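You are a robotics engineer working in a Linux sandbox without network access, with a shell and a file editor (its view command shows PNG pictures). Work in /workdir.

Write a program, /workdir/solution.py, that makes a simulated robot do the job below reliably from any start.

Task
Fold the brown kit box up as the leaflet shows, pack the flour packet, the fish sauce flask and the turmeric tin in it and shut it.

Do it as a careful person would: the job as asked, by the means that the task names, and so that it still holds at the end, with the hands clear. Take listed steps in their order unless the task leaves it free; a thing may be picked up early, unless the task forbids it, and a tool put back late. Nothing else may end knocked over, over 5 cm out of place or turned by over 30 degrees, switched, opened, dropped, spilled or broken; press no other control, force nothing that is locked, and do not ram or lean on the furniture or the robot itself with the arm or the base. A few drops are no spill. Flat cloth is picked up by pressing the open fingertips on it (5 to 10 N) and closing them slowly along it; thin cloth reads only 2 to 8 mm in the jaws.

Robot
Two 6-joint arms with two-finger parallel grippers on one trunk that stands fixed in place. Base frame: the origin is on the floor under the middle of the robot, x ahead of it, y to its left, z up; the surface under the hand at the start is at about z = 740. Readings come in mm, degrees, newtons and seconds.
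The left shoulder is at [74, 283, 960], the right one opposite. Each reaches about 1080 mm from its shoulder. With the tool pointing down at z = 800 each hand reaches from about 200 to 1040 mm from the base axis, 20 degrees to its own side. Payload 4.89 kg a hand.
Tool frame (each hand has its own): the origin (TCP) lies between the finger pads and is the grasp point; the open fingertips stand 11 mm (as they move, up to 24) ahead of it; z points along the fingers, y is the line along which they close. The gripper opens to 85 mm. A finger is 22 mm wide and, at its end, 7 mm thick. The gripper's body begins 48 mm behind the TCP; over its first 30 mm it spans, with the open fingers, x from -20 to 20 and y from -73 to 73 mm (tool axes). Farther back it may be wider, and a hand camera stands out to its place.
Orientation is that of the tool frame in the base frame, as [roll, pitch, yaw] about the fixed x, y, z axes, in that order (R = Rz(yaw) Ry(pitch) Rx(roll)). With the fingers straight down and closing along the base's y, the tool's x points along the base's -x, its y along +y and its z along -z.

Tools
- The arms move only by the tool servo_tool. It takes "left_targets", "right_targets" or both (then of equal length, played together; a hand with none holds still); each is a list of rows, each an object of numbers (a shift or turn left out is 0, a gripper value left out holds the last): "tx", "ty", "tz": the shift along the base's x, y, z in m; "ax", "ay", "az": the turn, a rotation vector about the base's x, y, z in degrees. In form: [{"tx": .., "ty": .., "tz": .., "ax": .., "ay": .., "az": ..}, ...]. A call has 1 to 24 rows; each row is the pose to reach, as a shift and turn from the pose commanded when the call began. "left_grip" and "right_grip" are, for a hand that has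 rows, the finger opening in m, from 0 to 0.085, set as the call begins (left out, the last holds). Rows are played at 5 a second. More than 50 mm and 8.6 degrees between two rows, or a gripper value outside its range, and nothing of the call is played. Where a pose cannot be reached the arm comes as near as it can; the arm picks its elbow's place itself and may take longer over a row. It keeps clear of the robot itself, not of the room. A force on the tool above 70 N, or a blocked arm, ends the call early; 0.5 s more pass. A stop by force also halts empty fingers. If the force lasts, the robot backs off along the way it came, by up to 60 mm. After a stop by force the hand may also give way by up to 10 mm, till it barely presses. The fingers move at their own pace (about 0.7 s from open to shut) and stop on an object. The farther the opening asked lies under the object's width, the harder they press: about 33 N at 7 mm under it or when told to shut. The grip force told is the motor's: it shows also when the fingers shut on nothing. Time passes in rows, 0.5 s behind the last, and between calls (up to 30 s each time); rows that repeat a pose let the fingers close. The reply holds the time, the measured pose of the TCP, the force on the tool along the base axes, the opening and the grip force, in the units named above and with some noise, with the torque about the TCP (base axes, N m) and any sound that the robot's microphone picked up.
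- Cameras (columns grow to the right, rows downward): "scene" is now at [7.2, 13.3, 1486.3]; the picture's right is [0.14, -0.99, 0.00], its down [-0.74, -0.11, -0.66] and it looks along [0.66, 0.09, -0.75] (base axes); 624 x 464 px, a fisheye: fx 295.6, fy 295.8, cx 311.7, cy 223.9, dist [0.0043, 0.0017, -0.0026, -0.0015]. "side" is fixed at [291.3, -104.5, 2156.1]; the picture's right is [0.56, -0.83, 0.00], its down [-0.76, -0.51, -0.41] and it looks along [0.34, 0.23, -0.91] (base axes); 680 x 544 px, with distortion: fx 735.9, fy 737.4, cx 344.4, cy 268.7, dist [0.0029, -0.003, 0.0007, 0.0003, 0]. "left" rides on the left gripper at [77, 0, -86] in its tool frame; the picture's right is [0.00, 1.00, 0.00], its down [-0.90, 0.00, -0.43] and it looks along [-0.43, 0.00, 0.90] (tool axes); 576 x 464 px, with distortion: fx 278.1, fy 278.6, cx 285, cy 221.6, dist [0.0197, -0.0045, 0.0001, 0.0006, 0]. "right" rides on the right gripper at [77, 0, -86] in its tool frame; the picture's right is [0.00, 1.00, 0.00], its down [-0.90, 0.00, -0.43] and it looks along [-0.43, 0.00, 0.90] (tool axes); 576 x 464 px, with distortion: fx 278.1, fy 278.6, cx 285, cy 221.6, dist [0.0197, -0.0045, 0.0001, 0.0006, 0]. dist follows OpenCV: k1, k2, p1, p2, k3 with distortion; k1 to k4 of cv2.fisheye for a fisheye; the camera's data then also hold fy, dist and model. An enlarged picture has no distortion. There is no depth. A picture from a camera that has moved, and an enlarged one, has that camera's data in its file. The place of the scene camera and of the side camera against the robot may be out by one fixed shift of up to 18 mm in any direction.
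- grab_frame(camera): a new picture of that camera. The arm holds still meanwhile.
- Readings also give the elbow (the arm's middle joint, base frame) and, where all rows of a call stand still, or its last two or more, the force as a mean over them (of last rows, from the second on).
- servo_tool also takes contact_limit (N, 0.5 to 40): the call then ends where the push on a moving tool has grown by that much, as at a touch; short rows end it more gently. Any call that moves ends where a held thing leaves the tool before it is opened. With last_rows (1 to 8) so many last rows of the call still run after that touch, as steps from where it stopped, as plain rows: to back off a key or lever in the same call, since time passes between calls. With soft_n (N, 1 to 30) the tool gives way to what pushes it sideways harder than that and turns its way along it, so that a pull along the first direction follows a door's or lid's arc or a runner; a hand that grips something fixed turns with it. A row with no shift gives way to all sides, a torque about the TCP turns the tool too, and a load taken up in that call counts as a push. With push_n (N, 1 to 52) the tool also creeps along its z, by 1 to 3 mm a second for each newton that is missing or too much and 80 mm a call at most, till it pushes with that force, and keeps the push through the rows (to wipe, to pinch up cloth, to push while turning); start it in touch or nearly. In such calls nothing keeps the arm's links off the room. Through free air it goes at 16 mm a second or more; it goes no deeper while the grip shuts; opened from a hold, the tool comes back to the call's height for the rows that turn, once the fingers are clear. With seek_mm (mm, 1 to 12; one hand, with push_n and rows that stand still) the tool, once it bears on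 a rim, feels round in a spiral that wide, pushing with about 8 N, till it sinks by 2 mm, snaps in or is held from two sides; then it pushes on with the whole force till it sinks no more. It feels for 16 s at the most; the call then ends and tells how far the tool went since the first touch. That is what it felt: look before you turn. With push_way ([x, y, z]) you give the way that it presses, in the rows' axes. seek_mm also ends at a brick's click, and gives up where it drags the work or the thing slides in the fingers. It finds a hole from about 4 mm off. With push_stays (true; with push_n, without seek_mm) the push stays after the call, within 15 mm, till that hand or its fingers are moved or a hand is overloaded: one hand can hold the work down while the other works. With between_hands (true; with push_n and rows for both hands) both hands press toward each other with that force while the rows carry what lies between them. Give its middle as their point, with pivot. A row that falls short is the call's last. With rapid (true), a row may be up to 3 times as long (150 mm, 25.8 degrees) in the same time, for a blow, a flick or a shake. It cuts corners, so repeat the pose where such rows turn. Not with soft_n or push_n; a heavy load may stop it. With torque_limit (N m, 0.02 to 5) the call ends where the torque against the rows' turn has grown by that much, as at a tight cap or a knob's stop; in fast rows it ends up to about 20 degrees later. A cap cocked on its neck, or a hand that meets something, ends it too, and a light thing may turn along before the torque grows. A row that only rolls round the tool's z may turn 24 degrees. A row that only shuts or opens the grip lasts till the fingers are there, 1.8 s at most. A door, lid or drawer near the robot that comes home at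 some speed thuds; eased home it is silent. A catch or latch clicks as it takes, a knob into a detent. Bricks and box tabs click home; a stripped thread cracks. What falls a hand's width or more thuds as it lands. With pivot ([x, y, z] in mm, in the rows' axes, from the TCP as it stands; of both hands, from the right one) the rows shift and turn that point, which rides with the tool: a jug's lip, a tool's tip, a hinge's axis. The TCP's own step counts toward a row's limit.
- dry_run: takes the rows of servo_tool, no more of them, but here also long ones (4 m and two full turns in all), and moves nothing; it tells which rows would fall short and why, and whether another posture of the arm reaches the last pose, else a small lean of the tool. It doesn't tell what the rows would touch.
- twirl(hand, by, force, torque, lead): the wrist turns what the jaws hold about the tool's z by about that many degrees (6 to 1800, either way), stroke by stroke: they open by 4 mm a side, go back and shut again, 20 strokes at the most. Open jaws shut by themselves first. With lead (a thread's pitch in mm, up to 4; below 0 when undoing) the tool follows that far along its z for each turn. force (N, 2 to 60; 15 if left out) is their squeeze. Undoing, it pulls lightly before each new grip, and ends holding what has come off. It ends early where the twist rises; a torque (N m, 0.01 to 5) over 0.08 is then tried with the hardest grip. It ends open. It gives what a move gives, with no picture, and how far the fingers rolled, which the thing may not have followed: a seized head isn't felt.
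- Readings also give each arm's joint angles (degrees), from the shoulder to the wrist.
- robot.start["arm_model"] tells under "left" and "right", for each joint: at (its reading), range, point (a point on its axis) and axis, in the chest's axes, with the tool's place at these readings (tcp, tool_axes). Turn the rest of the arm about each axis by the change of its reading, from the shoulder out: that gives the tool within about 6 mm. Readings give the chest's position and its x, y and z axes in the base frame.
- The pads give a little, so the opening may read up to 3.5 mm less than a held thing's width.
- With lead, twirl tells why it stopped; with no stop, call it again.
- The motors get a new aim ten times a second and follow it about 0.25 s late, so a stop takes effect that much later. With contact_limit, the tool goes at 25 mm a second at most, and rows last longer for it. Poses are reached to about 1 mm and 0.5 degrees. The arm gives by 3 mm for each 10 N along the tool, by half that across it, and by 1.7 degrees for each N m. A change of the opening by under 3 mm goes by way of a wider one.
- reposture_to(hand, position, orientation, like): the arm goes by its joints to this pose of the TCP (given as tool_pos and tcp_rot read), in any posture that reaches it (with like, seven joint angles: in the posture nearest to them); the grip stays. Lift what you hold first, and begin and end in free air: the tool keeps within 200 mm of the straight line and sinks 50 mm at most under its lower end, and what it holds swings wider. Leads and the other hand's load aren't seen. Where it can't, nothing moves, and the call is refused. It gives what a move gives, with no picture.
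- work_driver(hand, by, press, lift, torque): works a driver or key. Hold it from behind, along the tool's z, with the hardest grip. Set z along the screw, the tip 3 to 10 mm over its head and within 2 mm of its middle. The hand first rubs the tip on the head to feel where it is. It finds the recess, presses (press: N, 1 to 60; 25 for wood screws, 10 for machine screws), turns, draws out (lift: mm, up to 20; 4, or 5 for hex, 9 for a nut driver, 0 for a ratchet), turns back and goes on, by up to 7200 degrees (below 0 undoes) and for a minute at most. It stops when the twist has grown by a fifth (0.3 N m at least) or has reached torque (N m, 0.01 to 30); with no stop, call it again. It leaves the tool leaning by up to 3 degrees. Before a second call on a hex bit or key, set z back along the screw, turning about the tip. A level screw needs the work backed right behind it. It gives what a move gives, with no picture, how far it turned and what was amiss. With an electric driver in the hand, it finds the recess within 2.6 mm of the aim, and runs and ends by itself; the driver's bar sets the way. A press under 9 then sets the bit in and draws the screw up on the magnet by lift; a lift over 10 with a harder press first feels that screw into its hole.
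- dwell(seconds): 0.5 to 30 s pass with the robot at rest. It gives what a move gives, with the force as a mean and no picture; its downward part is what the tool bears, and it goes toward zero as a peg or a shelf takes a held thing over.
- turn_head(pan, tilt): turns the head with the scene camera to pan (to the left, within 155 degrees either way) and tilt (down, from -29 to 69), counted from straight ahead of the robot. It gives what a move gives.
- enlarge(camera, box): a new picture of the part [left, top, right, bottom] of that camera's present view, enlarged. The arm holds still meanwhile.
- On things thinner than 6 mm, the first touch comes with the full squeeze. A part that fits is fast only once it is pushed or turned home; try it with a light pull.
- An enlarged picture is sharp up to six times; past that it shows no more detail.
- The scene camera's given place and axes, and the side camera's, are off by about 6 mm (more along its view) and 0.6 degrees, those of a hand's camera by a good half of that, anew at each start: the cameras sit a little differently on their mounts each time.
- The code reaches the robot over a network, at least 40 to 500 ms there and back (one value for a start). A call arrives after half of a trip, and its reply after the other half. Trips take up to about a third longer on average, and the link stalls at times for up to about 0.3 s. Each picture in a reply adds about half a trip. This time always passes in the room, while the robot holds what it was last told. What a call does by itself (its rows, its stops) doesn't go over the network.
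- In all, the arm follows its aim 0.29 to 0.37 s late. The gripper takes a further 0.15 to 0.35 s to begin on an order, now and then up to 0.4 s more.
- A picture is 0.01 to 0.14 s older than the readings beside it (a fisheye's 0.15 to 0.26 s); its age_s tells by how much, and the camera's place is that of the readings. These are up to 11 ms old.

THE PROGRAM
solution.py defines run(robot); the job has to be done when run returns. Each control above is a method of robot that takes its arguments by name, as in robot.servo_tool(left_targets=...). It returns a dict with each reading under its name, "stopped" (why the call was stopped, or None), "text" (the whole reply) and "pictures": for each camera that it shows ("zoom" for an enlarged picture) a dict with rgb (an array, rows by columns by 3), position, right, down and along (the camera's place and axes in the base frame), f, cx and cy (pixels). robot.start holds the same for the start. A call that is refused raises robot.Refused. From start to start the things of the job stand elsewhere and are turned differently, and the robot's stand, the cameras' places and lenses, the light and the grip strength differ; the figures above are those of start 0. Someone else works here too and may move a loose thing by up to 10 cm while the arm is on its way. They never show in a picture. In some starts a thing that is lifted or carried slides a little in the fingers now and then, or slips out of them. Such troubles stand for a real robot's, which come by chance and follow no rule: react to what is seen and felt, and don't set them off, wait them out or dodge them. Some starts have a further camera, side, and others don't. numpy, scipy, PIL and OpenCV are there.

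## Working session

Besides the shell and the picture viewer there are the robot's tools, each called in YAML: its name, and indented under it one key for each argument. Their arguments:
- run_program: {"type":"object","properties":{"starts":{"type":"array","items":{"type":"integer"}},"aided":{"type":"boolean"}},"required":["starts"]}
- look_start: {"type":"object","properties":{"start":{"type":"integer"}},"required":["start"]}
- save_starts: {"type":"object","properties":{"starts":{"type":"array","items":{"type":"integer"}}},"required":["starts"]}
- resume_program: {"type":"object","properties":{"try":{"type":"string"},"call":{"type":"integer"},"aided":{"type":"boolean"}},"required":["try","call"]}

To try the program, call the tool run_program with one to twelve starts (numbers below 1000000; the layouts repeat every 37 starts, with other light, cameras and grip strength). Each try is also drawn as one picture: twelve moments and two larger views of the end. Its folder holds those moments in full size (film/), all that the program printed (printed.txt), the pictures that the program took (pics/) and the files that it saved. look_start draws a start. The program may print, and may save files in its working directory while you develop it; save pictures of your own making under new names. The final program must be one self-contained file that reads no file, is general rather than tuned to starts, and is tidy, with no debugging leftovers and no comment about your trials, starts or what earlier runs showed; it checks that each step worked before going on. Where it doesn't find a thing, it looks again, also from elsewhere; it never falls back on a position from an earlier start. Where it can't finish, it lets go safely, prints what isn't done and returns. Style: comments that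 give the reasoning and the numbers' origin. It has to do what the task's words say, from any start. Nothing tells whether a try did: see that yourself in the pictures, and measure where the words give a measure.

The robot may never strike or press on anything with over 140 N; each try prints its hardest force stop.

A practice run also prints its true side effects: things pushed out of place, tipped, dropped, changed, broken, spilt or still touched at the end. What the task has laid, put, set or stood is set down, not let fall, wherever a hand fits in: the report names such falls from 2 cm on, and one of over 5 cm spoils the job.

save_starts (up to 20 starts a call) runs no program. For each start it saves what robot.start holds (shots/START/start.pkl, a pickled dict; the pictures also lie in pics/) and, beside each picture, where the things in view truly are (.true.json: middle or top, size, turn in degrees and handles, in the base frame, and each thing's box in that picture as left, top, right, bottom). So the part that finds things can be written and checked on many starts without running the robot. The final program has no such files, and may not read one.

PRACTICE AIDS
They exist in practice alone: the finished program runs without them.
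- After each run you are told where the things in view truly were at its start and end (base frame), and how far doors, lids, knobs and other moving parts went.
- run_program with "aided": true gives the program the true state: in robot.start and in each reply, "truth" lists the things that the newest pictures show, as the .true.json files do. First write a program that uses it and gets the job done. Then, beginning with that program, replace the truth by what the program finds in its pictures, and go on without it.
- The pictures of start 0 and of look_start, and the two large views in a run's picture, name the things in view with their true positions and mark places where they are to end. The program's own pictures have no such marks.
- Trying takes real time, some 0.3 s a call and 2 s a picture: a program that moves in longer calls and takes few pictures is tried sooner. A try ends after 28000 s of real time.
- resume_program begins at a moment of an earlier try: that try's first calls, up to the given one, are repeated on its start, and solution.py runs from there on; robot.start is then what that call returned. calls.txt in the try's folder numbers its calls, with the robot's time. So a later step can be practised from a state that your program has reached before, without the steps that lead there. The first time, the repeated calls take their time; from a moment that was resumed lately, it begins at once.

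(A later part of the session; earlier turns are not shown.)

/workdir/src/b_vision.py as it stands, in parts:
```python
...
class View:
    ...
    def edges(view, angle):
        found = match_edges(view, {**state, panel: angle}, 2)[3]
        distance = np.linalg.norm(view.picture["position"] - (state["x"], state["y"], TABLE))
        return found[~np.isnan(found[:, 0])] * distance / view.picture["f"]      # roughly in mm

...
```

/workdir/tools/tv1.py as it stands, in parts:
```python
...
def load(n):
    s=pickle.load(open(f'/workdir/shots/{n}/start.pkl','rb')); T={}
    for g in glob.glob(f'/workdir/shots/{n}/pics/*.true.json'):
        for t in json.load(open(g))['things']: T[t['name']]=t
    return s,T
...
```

```bash
cd /workdir && cat src/e_job.py
```

```text
# ------------------------------------------------------------------------------------ folding

INSIDE = lean(FRONT, -Y, 14)        # for work inside the box: it keeps the wrist off the open lid
BACK_CREASE = vec(0, WALL_Y, MID)
LID_CREASE = vec(0, 56, HEIGHT)
# Where each thing goes: its X, the height it rests on, and a tilt that keeps the gripper's links
# (33 mm wider than the thing on each side) off the side wall. The floor, 171 by 110 mm, leaves no
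# room for fingers beside a third thing, so the tin goes on the flour.
PACKING = {"fish sauce flask": (34, 3, 9), "flour packet": (-33, 3, 11), "turmeric tin": (-25, 20, 3)}


def from_above(hand, degrees):
    """The hand leaning out to its own side, fingers closing along Y, camera outward."""
    return lean(facing(X * SIDE[hand]), X * SIDE[hand], degrees)


def from_side(hand, degrees):
    """The same with the camera on top, for leaning far."""
    return lean(facing(-X * SIDE[hand]), X * SIDE[hand], degrees)


def on_flap(crease, way, toward, angle, distance, rotation):
    """The pose that bears on a flap, this far from its crease, when it is folded by an angle.

    Unfolded, the flap points along way; folded by 90 degrees it points along toward.
    """
    along, push = way * cos(angle) + toward * sin(angle), toward * cos(angle) - way * sin(angle)
    return against(crease + along * distance - push * MID, push, rotation)


def on_side_flap(hand, angle, y):
    """Under the tip of a side flap, which lifts all its three panels as one."""
    out = X * SIDE[hand]
    rotation = mix(lean(FRONT, out, 38), INSIDE, (angle - 50) / 45)
    return on_flap(out * OUTER_X + (0, y, MID), out, Z, angle, 136, rotation)


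def astride(lid, tuck):
    """Pose and opening of a hand over the ridge of lid and tuck, its pads 45 mm down each slope."""
    half = 90 - tuck / 2
    tilt, ridge = rot(X, lid - half), LID_CREASE + rot(X, lid) @ Z * (TUCK_Y - LID_Y)
    return (ridge - tilt @ Z * 45 * cos(half), tilt @ facing(X)), min(90 * sin(half) - 1, 85)


class Job(Workplace):
    """The steps of the leaflet."""

    def rest(self, hand):
        """A pose beside the box from which the hand hides little of it."""
        return vec(260 * SIDE[hand], -70, 160), INSIDE

    def check_card(self, hand, what):
        """Shut on card the fingers read about 3 mm, on nothing 0."""
        if self.width(hand) < 1.2:
            raise Trouble(f"the fingers missed the {what}")

    def fold_back_wall(self):
        for _ in range(3):
            self.raise_back_wall()
            self.track({"back": 70})
            if self.state["back"] > 50:
                return
            self.stand_clear(*HANDS)
            self.place_blank()
        raise Trouble("the back wall does not stay up")

    def raise_back_wall(self):
        """No finger gets under card that lies flat, so the blank is tipped over the table's edge."""
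        low, high = from_side("right", 60), rot(Z, 32) @ from_side("right", 52)

        def on_back(angle, distance):
            return on_flap(BACK_CREASE + 50 * X, Y, Z, angle, distance, mix(low, high, (angle - 20) / 60))

        self.move("right", ((170, 272, 120), low), (130, 272, 20), grip=0)
        point, rotation = against(vec(20, -115, 12), -Z, lean(FRONT, -Y, 15))
        self.move("left", (point + 60 * Z, rotation), point, grip=67)
        self.shift("left", -19 * Z, step=3)         # tips it by 7 degrees: the tuck rises 40 mm
        self.move("right", (110, 272, 14), (45, 272, 14), step=15)
        self.shift("left", 25 * Z, step=4)
        self.press_card("left", (20, -30), lean(FRONT, -Y, 30), 30)

        # Up by the tuck, then on by the wall itself, which leaves the lid's crease unbent.
        self.move("right", *[on_back(angle, 215) for angle in range(10, 101, 10)], on_back(102, 55), step=25)
        self.move("right", *[on_back(angle, 55) for angle in range(105, 141, 5)], step=8)
        self.robot.dwell(seconds=5)
        self.move("right", *[(on_back(angle, 55)[0], high) for angle in range(130, 59, -10)],
                  (190, 130, 70), step=12)
        self.lift_off("left", 40)
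        self.move("right", (270, 0, 130), other=[(-150, -90, 130)])

    def fold_front_wall(self):
        """It must stand at over 80 degrees, or its ears wedge the side walls."""
        for seconds in (22, 30, 30):
            self.raise_front_wall(seconds)
            self.track({"front": 83, "back": 69})
            if self.state["front"] > 81:
                return
        if self.state["front"] < 78:
            raise Trouble("the front wall does not stay up")

    def raise_front_wall(self, seconds):
        # With the table near the robot, a wrist that leans far would meet the robot's body.
        low = lean(FRONT, -Y, np.interp(self.state["x"], (460, 530), (25, 36)))
        high = lean(lean(FRONT, -Y, 30), X, 30)

        def on_front(angle, distance=56):
            return on_flap(vec(50, -WALL_Y, MID), -Y, Z, angle, distance, mix(low, high, (angle - 50) / 50))

        self.move("left", (-15, -30, 110))
        self.press_card("left", (-15, 24), lean(FRONT, Y, 8), 34)
        self.move("right", ((170, -165, 80), low), (50, -160, 20), grip=0)
        self.move("right", on_front(-22, 100), on_front(-25, 66),
                  *[on_front(angle, np.interp(angle, (0, 60), (62, 56))) for angle in range(-10, 131, 10)],
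                  step=12)
        # The crease takes 4 N. Near 140 degrees the ears meet the side flaps and the force climbs.
        for angle in range(139, 150, 2):
            self.move("right", on_front(angle), step=5, hold=2)
            if np.linalg.norm(self.force("right")) > 8:
                break
        self.robot.dwell(seconds=seconds)           # a crease takes its set in some 20 s
        self.move("right", *[on_front(angle) for angle in range(130, 59, -10)], (70, -110, 110), step=12)
        self.lift_off("left", 110)
        self.move("right", self.rest("right"))

    def hold_front_wall(self, hand, x=40):
        """Pinch the front wall upright and press the box down by it."""
        rotation, point = from_above(hand, 25), vec(x * SIDE[hand], -58, 44)
        self.move(hand, (point - 80 * rotation[:, 2] - 8 * Y, rotation), grip=60)
        self.move(hand, point - 10 * rotation[:, 2] - 8 * Y, step=25)
        self.move(hand, point, grip=0, hold=5)
        self.check_card(hand, "front wall")
        self.push(hand, 12)
        self.track({"front": 90}, held=True)

    def release_front_wall(self, hand):
        """Let it lean back gently: a jolt would take it further than its crease does."""
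        self.shift(hand, 2 * Z, grip=24, hold=5)
        self.shift(hand, -8 * Y, grip=50, step=4, hold=2)
        self.withdraw(hand, 70, (260 * SIDE[hand], -80, 130))

    def fold_ears(self):
        """The right ones first, so that the right hand ends up holding the box for the left wall."""
        self.hold_front_wall("left")
        self.fold_ear_pair("right")
        self.release_front_wall("left")
        self.track({"front": 83, "back": 66})
        self.hold_front_wall("right")
        self.fold_ear_pair("left")

    def fold_ear_pair(self, hand):
        ears = {f"{hand} back ear": 78, f"{hand} front ear": 86}
        todo = list(ears)
        for _ in range(2):
            for ear in todo:
                self.sweep_ear(hand, 1 if "back" in ear else -1)
            self.move(hand, (260 * SIDE[hand], -40, 130))
            self.track({**ears, "back": 65}, held=True)
            todo = [ear for ear in ears if self.state[ear] < 55]
            if not todo:
                return
        raise Trouble(f"the {todo[0]} does not stay in")

    def sweep_ear(self, hand, end):
        """Sweep the ear at the back (end 1) or front (-1) round to 168 degrees; half of it stays."""
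        s = SIDE[hand]
        first, last = rot(Z, 6 * s * end) @ from_side(hand, 60), rot(Z, -25 * s * end) @ from_side(hand, 50)

        def on_ear(angle):
            # The fingers stay just over the card, where a leaning wall's ear is still in its place.
            rotation, distance = mix(first, last, (angle - 40) / 110), np.interp(angle, (-45, 0, 30, 100), (56, 42, 40, 30))
            point = on_flap(vec(EAR_X * s, WALL_Y * end, 0), X * s, -Y * end, angle, distance, rotation)[0]
            return vec(*point[:2], 6.5 - (TIP @ rotation[2]).min()), rotation

        point, rotation = on_ear(-45)
        self.move(hand, (point + (95 * s, 0, 50), rotation), grip=0)
        self.move(hand, point + (50 * s, 0, 8), point, step=25)
        self.move(hand, *map(on_ear, (*range(-30, 160, 15), 168)), step=10, hold=1)
        self.move(hand, *map(on_ear, range(153, 55, -15)), on_ear(60)[0] + (70 * s, 0, 25), step=14)

    def fold_left_wall(self):
        held = self.pose("right", felt=True)
        self.get_under_side_flap("left", -10, held, about(vec(90, -56, 0), rot(Y, 7) @ rot(X, 8), held, 17 * Z))
        # Bent up once, the flap stays on the finger while the right hand changes its hold.
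        self.move("left", *[on_side_flap("left", angle, -10) for angle in (*range(20, 91, 10), *range(80, 29, -10))], step=22)
        self.release_front_wall("right")
        self.track({"front": 83, "back": 64, "left outer": 39, "left top": 1, "left inner": 1}, hands=["right"])
        self.hold_back_wall_upright()
        self.move("left", *[on_side_flap("left", angle, 8) for angle in range(30, 91, 10)], step=20, hold=1)
        self.roll_wall("left")

    def fold_right_wall(self):
        self.move("left", ((-90.5, 4, 45), INSIDE))
        self.grip("left", 0)
        self.check_card("left", "left wall")
        self.grip("right", 40)
        self.withdraw("right", 80, (230, -60, 150))
        self.track({"front": 84, "back": 89}, held=True)
        # While it is lifted the box also goes 20 mm back from the table's edge.
        held = self.pose("left", felt=True)
        self.state["x"], self.state["y"], _ = self.origin + self.axes @ (20 * Y)
        self.set_frame(self.state["x"], self.state["y"], self.state["yaw"])
        self.get_under_side_flap("right", 8, held, about(vec(-95, 0, 0), rot(Y, -6), held, 6 * Z))
        self.move("right", *[on_side_flap("right", angle, 8) for angle in range(20, 91, 10)], step=20, hold=1)
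        self.roll_wall("right")
        for hand in ("right", "left"):
            self.grip(hand, 20)
            self.withdraw(hand, 80, self.rest(hand))
        self.state.update({"front": 90.0, "back": 90.0})
        self.track({"lid": 0})

    def get_under_side_flap(self, hand, y, held, tipped):
        """The other hand tips the box, so that the flap leaves the table, and sets it down again."""
        s = SIDE[hand]
        for _ in range(3):
            self.move(hand, ((290 * s, y, 100), lean(FRONT, X * s, 38)), (275 * s, y, 12),
                      other=[tipped], grip=0, step=30)
            self.move(hand, (228 * s, y, 12), step=15)
            self.move(hand, on_side_flap(hand, 15, y), other=[(held[0] + 2.5 * Z, held[1])], step=8)
            self.push(OTHER[hand], 12)
            self.state.update({f"{hand} top": 8.0, f"{hand} inner": 8.0})
            self.track({f"{hand} outer": 13}, held=True)
            if self.state[f"{hand} outer"] > 4:
                return
        raise Trouble(f"the finger does not get under the {hand} side flap")

    def hold_back_wall_upright(self):
        """Hold the box by the right back ear, and turn the back wall upright by it.

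        A side wall rolled over a leaning ear jams on it and locks the wall at that angle.
        """
        back = self.state["back"]
        point, rotation = about(BACK_CREASE, rot(X, back - 83.5), (vec(91, 24, 38), lean(FRONT, -Y, 19)))
        self.move("right", (point - 70 * rotation[:, 2], rotation), grip=44)
        self.move("right", point - 3 * rotation[:, 2], step=25)
        self.move("right", point, grip=0, hold=5)
        self.check_card("right", "right back ear")
        self.push("right", 8)
        held, aim = self.pose("right", felt=True), self.pose("right")
        self.push("right", 10, *[about(BACK_CREASE, rot(X, turn), held, aim[0] - held[0])
                                 for turn in np.linspace(0, 88 - back, 6)[1:]], hold=4)
        self.state["right back ear"] = 89.0
        self.track({"back": 88, "left outer": 34}, held=True)

    def roll_wall(self, hand):
        """Roll the upright side flap over the ears and push its tabs into the floor's slots."""
        s = SIDE[hand]

        def at(x, z, opening=0):
            """The pose that has the inner finger's pad at x, or the hand's middle if no opening is given."""
            return vec((x + opening / 2) * s, 4, z), INSIDE

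        # The inner finger takes the flap over and down, round the wall's top (x 90, z 77), while
        # the outer one comes down behind the wall. Then both squeeze the double wall together.
        self.clicked = False
        self.move(hand, at(108, 134, 76), grip=76, hold=3)
        self.move(hand, *[at(91 + 58 * cos(a) + 8 * sin(a), 77 + 58 * sin(a) - 2 * cos(a), 76)
                          for a in range(100, 161, 10)], step=12)
        self.move(hand, at(36, 80, 76), at(40, 38, 76), step=10)
        self.move(hand, *4 * [at(78, 27)], at(85, 23), grip=46, step=6)
        self.move(hand, *4 * [at(85, 20)], at(90.5, 19), grip=24, step=6)
        self.move(hand, at(90.5, 19), grip=12, hold=4)
        self.move(hand, at(90.5, 19), grip=7, hold=3)
        # Gripped loosely, the wall lets the fingers slide down till the palm bears on its top.
        for _ in range(2):
            self.push(hand, 48, hold=14, stays=False)
            if self.clicked and self.force(hand)[2] > 42:
                break
        self.shift(hand, 15 * Z, grip=18, step=5)
        if not self.clicked:
            self.press_wall_top(hand)
        if not self.clicked:
            raise Trouble(f"the {hand} wall's tabs do not click home")
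        self.state.update({f"{hand} {panel}": 90.0 for panel in ("front ear", "back ear", "outer", "top", "inner")})

    def press_wall_top(self, hand):
        """Press on the inner edge of a double wall's top, and come back down astride the wall."""
        s = SIDE[hand]
        self.move(hand, ((90 * s, 4, 90), INSIDE), step=20)
        self.move(hand, (88.5 * s, 0, 84), grip=0, hold=3)
        self.move(hand, (88.5 * s, 0, 70), step=2, contact_limit=5)
        self.push(hand, 40, hold=18, stays=False)
        self.move(hand, (90.5 * s, 4, 92), step=10)
        self.grip(hand, 30)
        self.move(hand, (90.5 * s, 4, 45), step=10)

    def pack(self, name):
        x, floor, tilt = PACKING[name]
        tilted, width = rot(Y, -tilt * np.sign(x)), GOODS[name][1]
        for _ in range(4):
            hand, (grasp, rotation) = self.fetch(name)
            point, up = vec(x, 4, floor + grasp[2] + width / 2 * sin(tilt)), tilted @ Z
            self.move(hand, ((260 * SIDE[hand], -15, 60), INSIDE), (245 * SIDE[hand], -15, 115), step=30)
            if self.holds(hand, name):
                self.track()
                self.move(hand, (point + 105 * up, tilted @ INSIDE), step=30)
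                if self.move(hand, point + 10 * up, step=5, contact_limit=6):
                    raise Trouble(f"the {name} meets something on its way into the box")
                packed = self.set_down(hand, name, point)
                self.shift(hand, 110 * up, step=30)
                self.move(hand, self.rest(hand))
                if packed:
                    return
            self.carrier = None
            self.stand_clear(*HANDS)
            self.track()
            self.find_goods([name])
            if (np.abs(self.local(*self.goods[name][0])[:2]) < (OUTER_X, WALL_Y)).all():
                return                              # it has slipped into the box
        raise Trouble(f"the {name} keeps slipping out of the fingers")

    def fold_lid_flaps(self):
        """The tuck and the right wing with the lid held, the left wing with the front wall held."""
        self.track({"lid": 0})
        point, rotation = vec(-62, 59, 139), from_side("left", 50)
        self.move("left", (point - 110 * rotation[:, 2] - 20 * X, rotation), grip=50)
        self.move("left", point - 5 * rotation[:, 2], step=25)
        self.move("left", point, grip=0, hold=5)
        self.check_card("left", "lid")
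        self.track(held=True)
        self.fold_flap("tuck", 56, 30, self.bend_tuck)
        self.fold_flap("right wing", 90, 70, lambda: self.bend_wing("right"))
        self.move("right", ((200, -90, 150), from_above("right", 25)))
        self.hold_front_wall("right", x=12)
        self.grip("left", 50)
        self.withdraw("left", 110)
        self.fold_flap("left wing", 90, 70, lambda: self.bend_wing("left"))
        self.grip("right", 30)
        self.withdraw("right", 70, (200, -90, 170))

    def fold_flap(self, panel, expected, least, bend):
        for _ in range(2):
            bend()
            self.track({panel: expected, "lid": 0}, held=True)
            if self.state[panel] > least:
                return
        raise Trouble(f"the {panel} does not stay folded")

    def bend_tuck(self):
        """To 112 degrees only. The spring it keeps presses it on the front wall and holds the lid."""
        def on_tuck(angle):
            return on_flap(vec(48, 60, 185), Z, -Y, angle, 48, from_side("right", 55))

        point, rotation = on_tuck(-25)
        self.move("right", (point + 140 * X, rotation), point, grip=0)
        self.move("right", *map(on_tuck, (*range(-10, 100, 15), 112)), step=12, hold=2)
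        self.move("right", *map(on_tuck, range(97, 30, -15)), on_tuck(35)[0] + 130 * X, step=16)

    def bend_wing(self, hand):
        """Hook the wing round with one finger, then pinch it flat on the lid: it comes back to 90."""
        def front_finger(x, y):
            return vec(x * SIDE[hand], 59 + y + 38, 138), from_side(hand, 70)

        hook = ((124, 24), (122, 0), (112, -24), (98, -40), (86, -46), (68, -45), (50, -40))
        self.move(hand, front_finger(200, 28), grip=76)
        self.move(hand, *[front_finger(x, y) for x, y in hook], step=12)
        self.move(hand, (40 * SIDE[hand], 55, 135), grip=11, hold=5)
        self.move(hand, front_finger(50, -40), grip=76, hold=3)
        self.move(hand, *[front_finger(x, -46) for x in (68, 200)], step=16)

    def shut_lid(self):
        self.track({"lid": 0, "tuck": 55})
        for _ in range(3):
            self.close_lid()
            self.stand_clear(*HANDS)
            self.robot.dwell(seconds=2)             # a lid whose tuck is outside springs up again
            self.state["tuck"] = 88.0
            self.track({"lid": 91})
            if self.state["lid"] > 82:
                return
            self.track({"lid": self.state["lid"], "tuck": 50})
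        raise Trouble("the lid does not stay shut")

    def close_lid(self):
        """Clamp the tuck in past square, so that it passes inside the front wall, and press home."""
        stop, rotation = against(vec(-8, 58.5, 32), -Y, rot(Z, -42) @ from_side("left", 55))
        behind = [stop + offset for offset in ((-170, 10, 70), (-100, 18, 10), (-40, 18, 0), (0, 14, 0))]
        self.move("left", (behind[0], rotation), *behind[1:], grip=0, step=35)
        self.move("left", stop, step=7)             # so that the box can't slide away from the lid

        if self.state["lid"] < 20:
            # The front finger comes down on the tuck and folds it, the back one follows the lid.
            pose, opening = astride(33, 104)
            self.move("right", ((150, 0, 270), facing(X)), (0, 51, 250), grip=opening)
            self.move("right", (0, 49, 215), (0, 39, 185), (0, 20, 163), (0, 5, 146), pose, step=10)
        else:
            (point, rotation), opening = astride(self.state["lid"], 55)
            self.move("right", (point + 90 * Z, rotation), grip=opening)
            self.move("right", point, step=10)
            for lid, tuck in ((48, 70), (41, 88), (33, 104)):
                self.move("right", astride(lid, tuck)[0], grip=astride(lid, tuck)[1], step=5, hold=1)
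        pose, opening = astride(33, 118)
        self.move("right", pose, grip=opening, hold=4)
        self.move("right", *[astride(lid, 118)[0] for lid in (38, 43, 48, 52, 56, 60, 62)], step=5)

        # The tuck's tip is in now. The hand rights itself about its back finger, which stays on
        # the lid, takes the front finger away over the wall, and pushes the lid down.
        def back_finger(lid, tilt, width):
            return (LID_CREASE + rot(X, lid) @ Z * 65 - rot(X, tilt) @ Y * width / 2, rot(X, tilt) @ facing(X))

        self.move("right", *[back_finger(lid, tilt, opening) for lid, tilt in ((63, 22), (64, 14), (66, 7), (67, 0))], step=8)
        self.move("right", *2 * [back_finger(67, 0, 54)], back_finger(68, 0, 76), grip=76, step=30)
        self.move("right", *[back_finger(lid, 0, 76) for lid in (72, 76, 80, 84, 87)], step=4)
        self.move("right", back_finger(97, 0, 76), step=2, contact_limit=8)
        self.shift("right", 25 * Z, step=4)
        self.shift("right", 100 * Z)
        self.move("left", *behind[::-1], step=25)

    def let_go(self):
        """Set down what is carried, open the fingers and back away."""
        for hand in sorted(HANDS, key=lambda hand: hand != self.carrier):
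            try:
                if hand == self.carrier:
                    self.move(hand, self.pose(hand)[0] * (1, 1, 0), step=3, contact_limit=3)
                self.grip(hand, min(self.width(hand) + 20, 85))
                self.withdraw(hand, 70)
                self.move(hand, self.pose(hand)[0] * (1, 1, 0) + 300 * Z, step=25)
            except (Trouble, self.robot.Refused) as trouble:
                print(f"The {hand} hand could not back away: {trouble}")


def run(robot):
    job = Job(robot)
    steps = [("find the box", job.survey),
             ("lay it at the table's edge", job.place_blank),
             ("fold the back wall", job.fold_back_wall),
             ("fold the front wall", job.fold_front_wall),
             ("fold the ears", job.fold_ears),
             ("fold the left wall", job.fold_left_wall),
             ("fold the right wall", job.fold_right_wall),
             *[(f"pack the {name}", lambda name=name: job.pack(name)) for name in PACKING],
             ("fold the tuck and the wings", job.fold_lid_flaps),
             ("shut the lid", job.shut_lid)]
    for index, (_, step) in enumerate(steps):
        try:
            step()
        except (Trouble, robot.Refused) as trouble:
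            job.let_go()
            print(f"Stopped: {trouble}. Not done: {', '.join(name for name, _ in steps[index:])}.")
            return
    print("The box is folded, packed and shut.")
```

```bash
cd /workdir && cat src/dev.py; cat tools/mock2.py; cat last; ls exp tools
```

```text
# ================= development only
import sys as _sys, pickle as _pk, time as _time
np.set_printoptions(suppress=True, precision=1)
_LOG=open('log.txt','w'); _ALL=open('moves.txt','w'); _T={}; _J=[None]
def log(*a):
    print(*a,file=_LOG,flush=True); print(*a,file=_ALL,flush=True)
_NAME={'back':'back wall','front':'front wall','lid':'lid','tuck':'tuck flap'}
for _h in HANDS: _NAME.update({_h+' front ear':_h+' front ear',_h+' back ear':_h+' back ear',_h+' outer':_h+' outer wall',_h+' inner':_h+' inner wall',_h+' top':_h+' wall top',_h+' wing':_h+' lid wing'})
def _note(r):
    for t in r.get('truth') or []: _T[t['name'].replace('brown kit box','').strip() or 'box']={**t,'when':r['time']}
def _who():
    f=_sys._getframe(2); out=[]
    while f:
        n=f.f_code.co_name
        if n not in('play','move','run','_run','<lambda>','call','wrapped','<module>','shift','views') and f.f_code.co_filename==_who.__code__.co_filename: out.append(n)
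        f=f.f_back
    return '<'.join(out[:2])
class _Proxy:
    def __init__(s,r): s.r=r; s.start=r.start; s.Refused=r.Refused; s.n=0; _note(r.start)
    def __getattr__(s,name):
        def call(**k):
            r=getattr(s.r,name)(**k); s.n+=1; _note(r); j=_J[0]
            if name=='servo_tool':
                extra=[l for l in r['text'].split('\n') if not l.startswith(('time','hardest','stops so','left_','right_','chest','head','left joints allow','right joints allow'))]
                extra=' '.join(extra).replace("the force on the tool changed by as much as was asked; the commanded pose now lies on the row's line, as far along as the tool got",'touch').replace('; the commanded pose is now the measured one','')
                j.reading=r; hs=[h for h in HANDS if h+'_targets' in k]
                line=f"{s.n} t{r['time']:.0f} {_who()} "+' '.join(f"{h[0]} {j.pose(h,True)[0]} F{j.force(h)} w{j.width(h):.1f}" for h in hs)+' '+extra
                big=max(np.linalg.norm(j.force(h)) for h in hs)>8 and 'push_n' not in k
                (log if big or (extra.strip() and 'touch' not in extra and 'left the tool' not in extra) else lambda l:print(l,file=_ALL,flush=True))(line)
            else: print(s.n,name,k,_who(),file=_ALL,flush=True)
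            return r
        return call
def _state(j,folds=()):
    st=j.state; s=f"x{st['x']:.1f} y{st['y']:.1f} yaw{st['yaw']:.1f} "; b=_T.get('box')
    if b: s+=f"err{vec(st['x']-b['centre'][0],st['y']-b['centre'][1],wrap(st['yaw']-b['yaw']))} "
    return s+' '.join(f"{p}={st[p]:.1f}"+(f"({_T[_NAME[p]]['now']})" if _NAME[p] in _T and 'now' in _T[_NAME[p]] else '') for p in folds)
def _wrap(owner,name,after):
    old=getattr(owner,name) if owner else globals()[name]
    def wrapped(*a,**k):
        r=old(*a,**k); after(r,*a,**k); return r
    if owner: setattr(owner,name,wrapped)
    else: globals()[name]=wrapped
_N=[0,0]
_wrap(None,'fit_box',lambda r,*a,**k:_N.__setitem__(0,r[1]))
_wrap(None,'agreement',lambda r,*a,**k:(_N.__setitem__(1,r),print('   agreement %.2f'%r,file=_ALL)))
_wrap(None,'search_box',lambda r,*a,**k:log('  search %.0f %.0f %.0f score %.2f'%(r[0]['x'],r[0]['y'],r[0]['yaw'],r[1])))
_wrap(Workplace,'track',lambda r,j,folds=None,**k:log(f"  track@{j.robot.n} {_who()} n{_N[0]}"+('' if k.get('held') else ' a%.2f'%_N[1]),_state(j,folds or ())))
_wrap(Workplace,'survey',lambda r,j:log('  survey',_state(j),'edge',j.edge[1].round(1),np.degrees(j.edge[0]).round(2),*[c+str(vec(*[j.state[c+' '+e] for e in MOUNT])) for c in('scene',*HANDS)]))
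def _good(r,view,state,name,*a,**k):
    t=_T.get(name); f=log if r or view.camera!='scene' else lambda *a:print(*a,file=_ALL)
    f(f'  good@{_J[0].robot.n}',view.camera,name,None if r is None else f"{r[0]} {r[1]:.0f}"+(f" err{r[0]-t['centre'][:2]} {wrap(r[1]-t['yaw'],180)*('tin' not in name):.0f}" if t else ''))
_wrap(None,'find_good',_good)
_wrap(Workplace,'plan_drag',lambda r,j:log('  plan',*r[0],r[1] or ''))
def _inbox(r,j,name):
    if name in _T: log('  packed',name,j.local(*_T[name]['centre'][:2],_T[name]['centre'][2]-TABLE),'yaw',_T[name]['yaw'],'tilt',_T[name].get('tilt'))
def _angles(): return ' '.join(f"{''.join(w[0] for w in k.split())}={_T[v]['now']}" for k,v in _NAME.items() if v in _T and 'now' in _T[v] and abs(_T[v]['now'])>2)
_STEPS=['survey','place_blank','fold_back_wall','fold_front_wall','fold_ears','fold_left_wall','fold_right_wall','pack','fold_lid_flaps','shut_lid']
class _Stop(Exception): pass
def _done(name):
    def after(r,j,*a):
        if name=='pack' and _T: j.zoom_box(200); _inbox(r,j,*a)
        log(f"== {name} call {j.robot.n} t{j.reading['time']:.0f} real{_time.time()-_T0:.0f}",_angles() if name not in('pack','survey','place_blank') else '')
        _pk.dump({k:v for k,v in j.__dict__.items() if k not in('robot',)},open(f'state_{j.robot.n}.pkl','wb'))
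        if name==STOP: raise _Stop
    return after
for _n in _STEPS: _wrap(Job,_n,_done(_n))
_wrap(Arms,'__init__',lambda r,j,*a:_J.__setitem__(0,j))
_run=run; _T0=_time.time()
def run(robot):
    try: _run(_Proxy(robot))
    except _Stop: log('dev stop')
"kinematic stand-in with stubbed vision: catches Python errors, row limits, IK trouble"
import sys,os,pickle,json,glob
os.makedirs('/tmp/mock',exist_ok=True); os.chdir('/tmp/mock'); sys.path.insert(0,'/workdir/tools')
from kin import Kin
STOP=''
exec(compile(''.join(open(f).read() for f in sorted(glob.glob('/workdir/src/[a-e]_*.py'))),'sol','exec'))
EDGE={0:549}
class M:
    class Refused(Exception): pass
    def __init__(s,n):
        s.start=pickle.load(open(f'/workdir/shots/{n}/start.pkl','rb')); s.T={}
        for f in glob.glob(f'/workdir/shots/{n}/pics/*.true.json'):
            for t in json.load(open(f))['things']: s.T[t['name']]=t
        s.st=dict(s.start); s.n=0; s.K={h:Kin(s.start['arm_model'][h]) for h in HANDS}; s.q={h:s.K[h].at.copy() for h in s.K}; s.bad=set()
    def servo_tool(s,**k):
        s.st=dict(s.st); s.n+=1; who=[]; f=sys._getframe()
        while f: who.append(f.f_code.co_name); f=f.f_back
        for h in HANDS:
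            R=k.get(h+'_targets')
            if not R: continue
            assert len(R)<=24
            pt=np.zeros(3); pr=Rotation.identity(); R0=Rotation.from_euler('xyz',s.st[h+'_tcp_rot'],degrees=True)
            for r in R:
                t=np.array([r[a] for a in('tx','ty','tz')])*1000; v=Rotation.from_rotvec([r[a] for a in('ax','ay','az')],degrees=True)
                assert np.linalg.norm(t-pt)<=50 and np.degrees((v*pr.inv()).magnitude())<=8.6,(h,t-pt,np.degrees((v*pr.inv()).magnitude()))
                pt,pr=t,v
                if IK:
                    q,e=s.K[h].ik(s.st[h+'_tool_pos']+t,(v*R0).as_matrix(),s.q[h]); g=s.K[h].rng
                    if (e>1 or (q<g[:,0]).any() or (q>g[:,1]).any() or np.abs(q-s.q[h]).max()>25) and s.n not in s.bad: print('  IK call',s.n,who[3:6],h,q.round(),round(e)); s.bad.add(s.n)
                    if e<1: s.q[h]=q
            s.st[h+'_tool_pos']=list(s.st[h+'_tool_pos']+t); s.st[h+'_tcp_rot']=list((v*R0).as_euler('xyz',degrees=True))
            if h+'_grip' in k: assert 0<=k[h+'_grip']<=.085; s.st[h+'_gripper_width']=max(3,J.opening[h])
            s.st[h+'_force']=[0,0,0]; n=len(R)
        s.st['time']+=n*.2+.8; s.st['text']='click'; s.st['stopped']='as much as was asked' if who[3] in('press_card','set_down') and 'contact_limit' in k else None
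        if V: J.reading=s.st; print(s.n,round(s.st['time']),who[3:5],*[(h[0],J.pose(h,True)[0].round(1).tolist(),round(J.width(h))) for h in HANDS if h+'_targets' in k])
        return s.st
    def dwell(s,seconds): s.st['time']+=seconds; return s.st
    def turn_head(s,pan,tilt): return s.st
    def grab_frame(s,camera): return dict(s.st,pictures={camera:s.start['pictures'][camera]})
    def enlarge(s,camera,box): return dict(s.st,pictures={'zoom':s.start['pictures'][camera]})
def search_box(views,state): b=m.T['brown kit box']; return {**state,'x':b['centre'][0],'y':b['centre'][1],'yaw':b['yaw']},1
def fit_box(v,s,*a): return dict(s),300
def agreement(*a): return 1
def best_fold(v,s,p): return s[p]
def find_table_edge(*a): return vec(0,EDGES[N])
def find_good(v,s,name,*a): return vec(*m.T[name]['centre'][:2]),m.T[name]['yaw']
_sd=Workplace.set_down
def sd(j,h,name,p): m.T[name]['centre']=j.origin+j.axes@p; print('  set',name,m.T[name]['centre'].round()) if p[0]**2>1e4 else 0; return _sd(j,h,name,p)
Workplace.set_down=sd
_pd=Workplace.plan_drag
def pd(j): r=_pd(j); print('  plan',*[c.round().tolist() for c in r[0]],r[1] or ''); return r
Workplace.plan_drag=pd
def mt(j):
    P=TABLE_MAP.points; j.table=(P[...,0]>EDGES[N])&(P[...,0]<EDGES[N]+750)&(abs(P[...,1])<620)&~((P[...,0]>EDGES[N]+415)&(P[...,1]>0))
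Workplace.map_table=mt
_i=Arms.__init__
def ini(j,r):
    global J; J=j; _i(j,r)
Arms.__init__=ini
EDGES=json.load(open('/workdir/tools/edges.json')); V='-v' in sys.argv; IK='-k' in sys.argv
for N in [int(a) for a in sys.argv[1:] if a[0]!='-']:
    m=M(N); print('start',N,EDGES[N]); run(m); print('  ',m.n,'calls',round(m.st['time']),'s')
#!/bin/sh
d=$(ls -d /workdir/runs/* | tail -1); rm -f /workdir/L; ln -s $d /workdir/L; echo $d; cat $d/log.txt
exp:
e1.py
e2.py
e3.py
e4.py
e5.py
e6.py
e7.py
lib.py
p.py
p2.py
p3.py
r.py
r2.py
r3.py
scan.py
scan2.py
t1.py
t2.py
t3.py
t4.py
t5.py
t6.py

tools:
edges.json
kin.py
mock.py
mock2.py
mont.py
rect.py
replica.py
scansum.py
summ.py
tv1.py
tv2.py
tv3.py
```

```bash
cd /workdir && python3 - <<'E'
import json,glob
E=json.load(open('tools/edges.json'))
for n in range(37):
    T={}
    for f in glob.glob(f'shots/{n}/pics/*.true.json'):
        for t in json.load(open(f))['things']: T[t['name']]=t
    if n==0:
        for k,t in T.items(): print(k,{a:b for a,b in t.items() if a!='name'} if 'wall' not in k and 'ear' not in k else '')
    b=T['brown kit box']; L=[t for k,t in T.items() if 'leaf' in k]
    print(n,E[n],'box',[round(v) for v in b['centre'][:2]],round(b['yaw']),*[(k[:5],[round(v) for v in T[k]['centre'][:2]],round(T[k]['yaw'])) for k in('flour packet','fish sauce flask','turmeric tin') if k in T],[([round(v) for v in l['centre'][:2]],round(l['yaw'])) for l in L])
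E
```

```text
brown kit box {'centre': [691.0, 68.0, 741.0], 'size': [186.0, 113.0, 3.0], 'yaw': -90.0, 'tilt': 0, 'foot_top_z': [740.0, 743.0], 'box': [42, 186, 181, 253]}
flour packet {'centre': [664.0, 453.0, 748.0], 'size': [90.0, 52.0, 17.0], 'yaw': -146.0, 'tilt': 0, 'foot_top_z': [740.0, 757.0], 'box': [331, 172, 391, 239]}
brown kit box inside {'top': [695.0, 68.0, 743.0], 'size': [142.0, 86.0], 'yaw': -90.0}
fish sauce flask {'centre': [724.0, -288.0, 748.0], 'size': [78.0, 36.0, 16.0], 'yaw': -164.0, 'tilt': 0, 'foot_top_z': [740.0, 756.0]}
turmeric tin {'centre': [838.0, -215.0, 748.0], 'size': [51.0, 51.0, 16.0], 'yaw': -55.0, 'tilt': 0, 'foot_top_z': [740.0, 756.0], 'box': [-20, 285, -5, 312]}
brown kit box left inner wall 
brown kit box right front ear 
brown kit box left wall top 
brown kit box right inner wall 
brown kit box left front ear 
brown kit box right wall top 
brown kit box left outer wall 
brown kit box right outer wall 
brown kit box front wall 
brown kit box left back ear 
brown kit box right back ear 
0 543 box [691, 68] -90 ('flour', [664, 453], -146) ('fish ', [724, -288], -164) ('turme', [838, -215], -55) []
1 548 box [728, -111] -114 ('flour', [632, 251], -91) ('fish ', [748, -459], -99) ('turme', [645, -488], 11) []
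2 456 box [772, -40] 159 ('flour', [694, 364], 14) ('fish ', [717, -399], -32) ('turme', [545, -389], -103) []
3 501 box [651, -37] -110 ('flour', [734, 324], 14) ('fish ', [623, -345], -62) ('turme', [832, -438], -107) []
4 406 box [562, -107] -71 ('flour', [536, 290], 142) ('fish ', [684, -463], -80) ('turme', [495, -440], 108) []
5 447 box [637, 2] -88 ('flour', [553, 376], -142) ('fish ', [561, -411], -67) ('turme', [752, -293], 117) [([982, 380], -93)]
6 549 box [731, -97] -71 ('flour', [783, 387], -134) ('fish ', [979, -298], -42) ('turme', [607, -398], 106) []
7 547 box [675, 50] -92 ('flour', [696, 412], 164) ('fish ', [664, -269], 15) ('turme', [766, -353], -24) []
8 498 box [722, -7] -100 ('flour', [560, 313], -123) ('fish ', [513, -45], 138) ('turme', [648, -309], -114) []
9 547 box [671, -39] -106 ('flour', [690, 348], 76) ('fish ', [700, -330], 148) ('turme', [804, -331], 123) []
10 403 box [625, -56] -113 ('flour', [496, 237], 99) ('fish ', [586, -450], 29) ('turme', [458, -226], 4) []
11 498 box [762, 129] 176 ('flour', [619, 338], -52) ('fish ', [707, -290], -12) ('turme', [613, -393], -165) []
12 453 box [579, 77] -124 ('flour', [609, 313], -61) ('fish ', [630, -225], -20) ('turme', [667, -357], 38) []
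13 550 box [728, -101] -104 ('flour', [682, 219], 115) ('fish ', [727, -374], 86) ('turme', [852, -446], 130) []
14 452 box [580, 122] -99 ('flour', [603, 480], -84) ('fish ', [715, -210], -25) ('turme', [591, -273], -12) []
15 394 box [554, -122] -59 ('flour', [663, 307], 120) ('fish ', [717, -453], 44) ('turme', [503, -414], -169) []
16 548 box [702, 45] -100 ('flour', [692, 361], 75) ('fish ', [777, -261], 44) ('turme', [668, -346], 85) []
17 538 box [696, -61] -118 ('flour', [786, 357], 51) ('fish ', [705, -343], -115) ('turme', [893, -430], 37) []
18 541 box [781, 13] 34 ('flour', [653, 352], -94) ('fish ', [697, -293], 180) ('turme', [688, -389], 36) []
19 504 box [608, -6] -116 ('flour', [616, 316], -30) ('fish ', [635, -371], -113) ('turme', [629, -258], 49) []
20 402 box [642, 98] -92 ('flour', [607, 433], 167) ('fish ', [630, -241], 66) ('turme', [537, -135], -127) []
21 452 box [720, -209] -11 ('flour', [583, 88], -152) ('fish ', [539, -368], 4) ('turme', [561, -497], 173) []
22 458 box [676, -92] -10 ('flour', [542, 251], 83) ('fish ', [631, -427], 92) ('turme', [554, -334], -26) []
23 499 box [777, -18] 15 ('flour', [604, 461], -64) ('fish ', [820, -284], 14) ('turme', [732, -361], -29) []
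24 549 box [715, 3] -121 ('flour', [698, 221], 164) ('fish ', [880, -408], -143) ('turme', [644, -299], -162) []
25 592 box [714, 11] -76 ('flour', [823, 502], -160) ('fish ', [904, -150], -111) ('turme', [654, -231], 12) []
26 454 box [720, -74] -8 ('flour', [497, 349], -76) ('fish ', [778, -294], -124) ('turme', [619, -420], 79) []
27 449 box [737, -10] -96 ('flour', [714, 413], 112) ('fish ', [565, -226], -109) ('turme', [497, -379], -161) []
28 452 box [604, -33] -122 ('flour', [569, 206], -133) ('fish ', [700, -370], -86) ('turme', [577, -309], -79) []
29 445 box [609, 87] -103 ('flour', [600, 396], 27) ('fish ', [858, -174], 27) ('turme', [553, -233], -82) [([967, 392], -80)]
30 500 box [730, -148] 46 ('flour', [655, 297], -29) ('fish ', [966, -269], -67) ('turme', [765, -387], 124) []
31 448 box [616, -56] -64 ('flour', [592, 231], -156) ('fish ', [669, -363], 131) ('turme', [604, -549], 106) []
32 452 box [602, 85] -70 ('flour', [699, 352], -86) ('fish ', [613, -220], -176) ('turme', [510, -187], 109) []
33 448 box [708, -105] -32 ('flour', [542, 193], -72) ('fish ', [556, -391], -73) ('turme', [512, -163], 135) []
34 600 box [784, 107] -163 ('flour', [690, 385], 105) ('fish ', [774, -328], -162) ('turme', [661, -181], 26) []
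35 547 box [773, 151] -156 ('flour', [747, 428], 177) ('fish ', [718, -230], 170) ('turme', [645, -136], 23) []
36 493 box [783, -86] 11 ('flour', [663, 437], -151) ('fish ', [740, -318], 131) ('turme', [602, -368], 173) []
```

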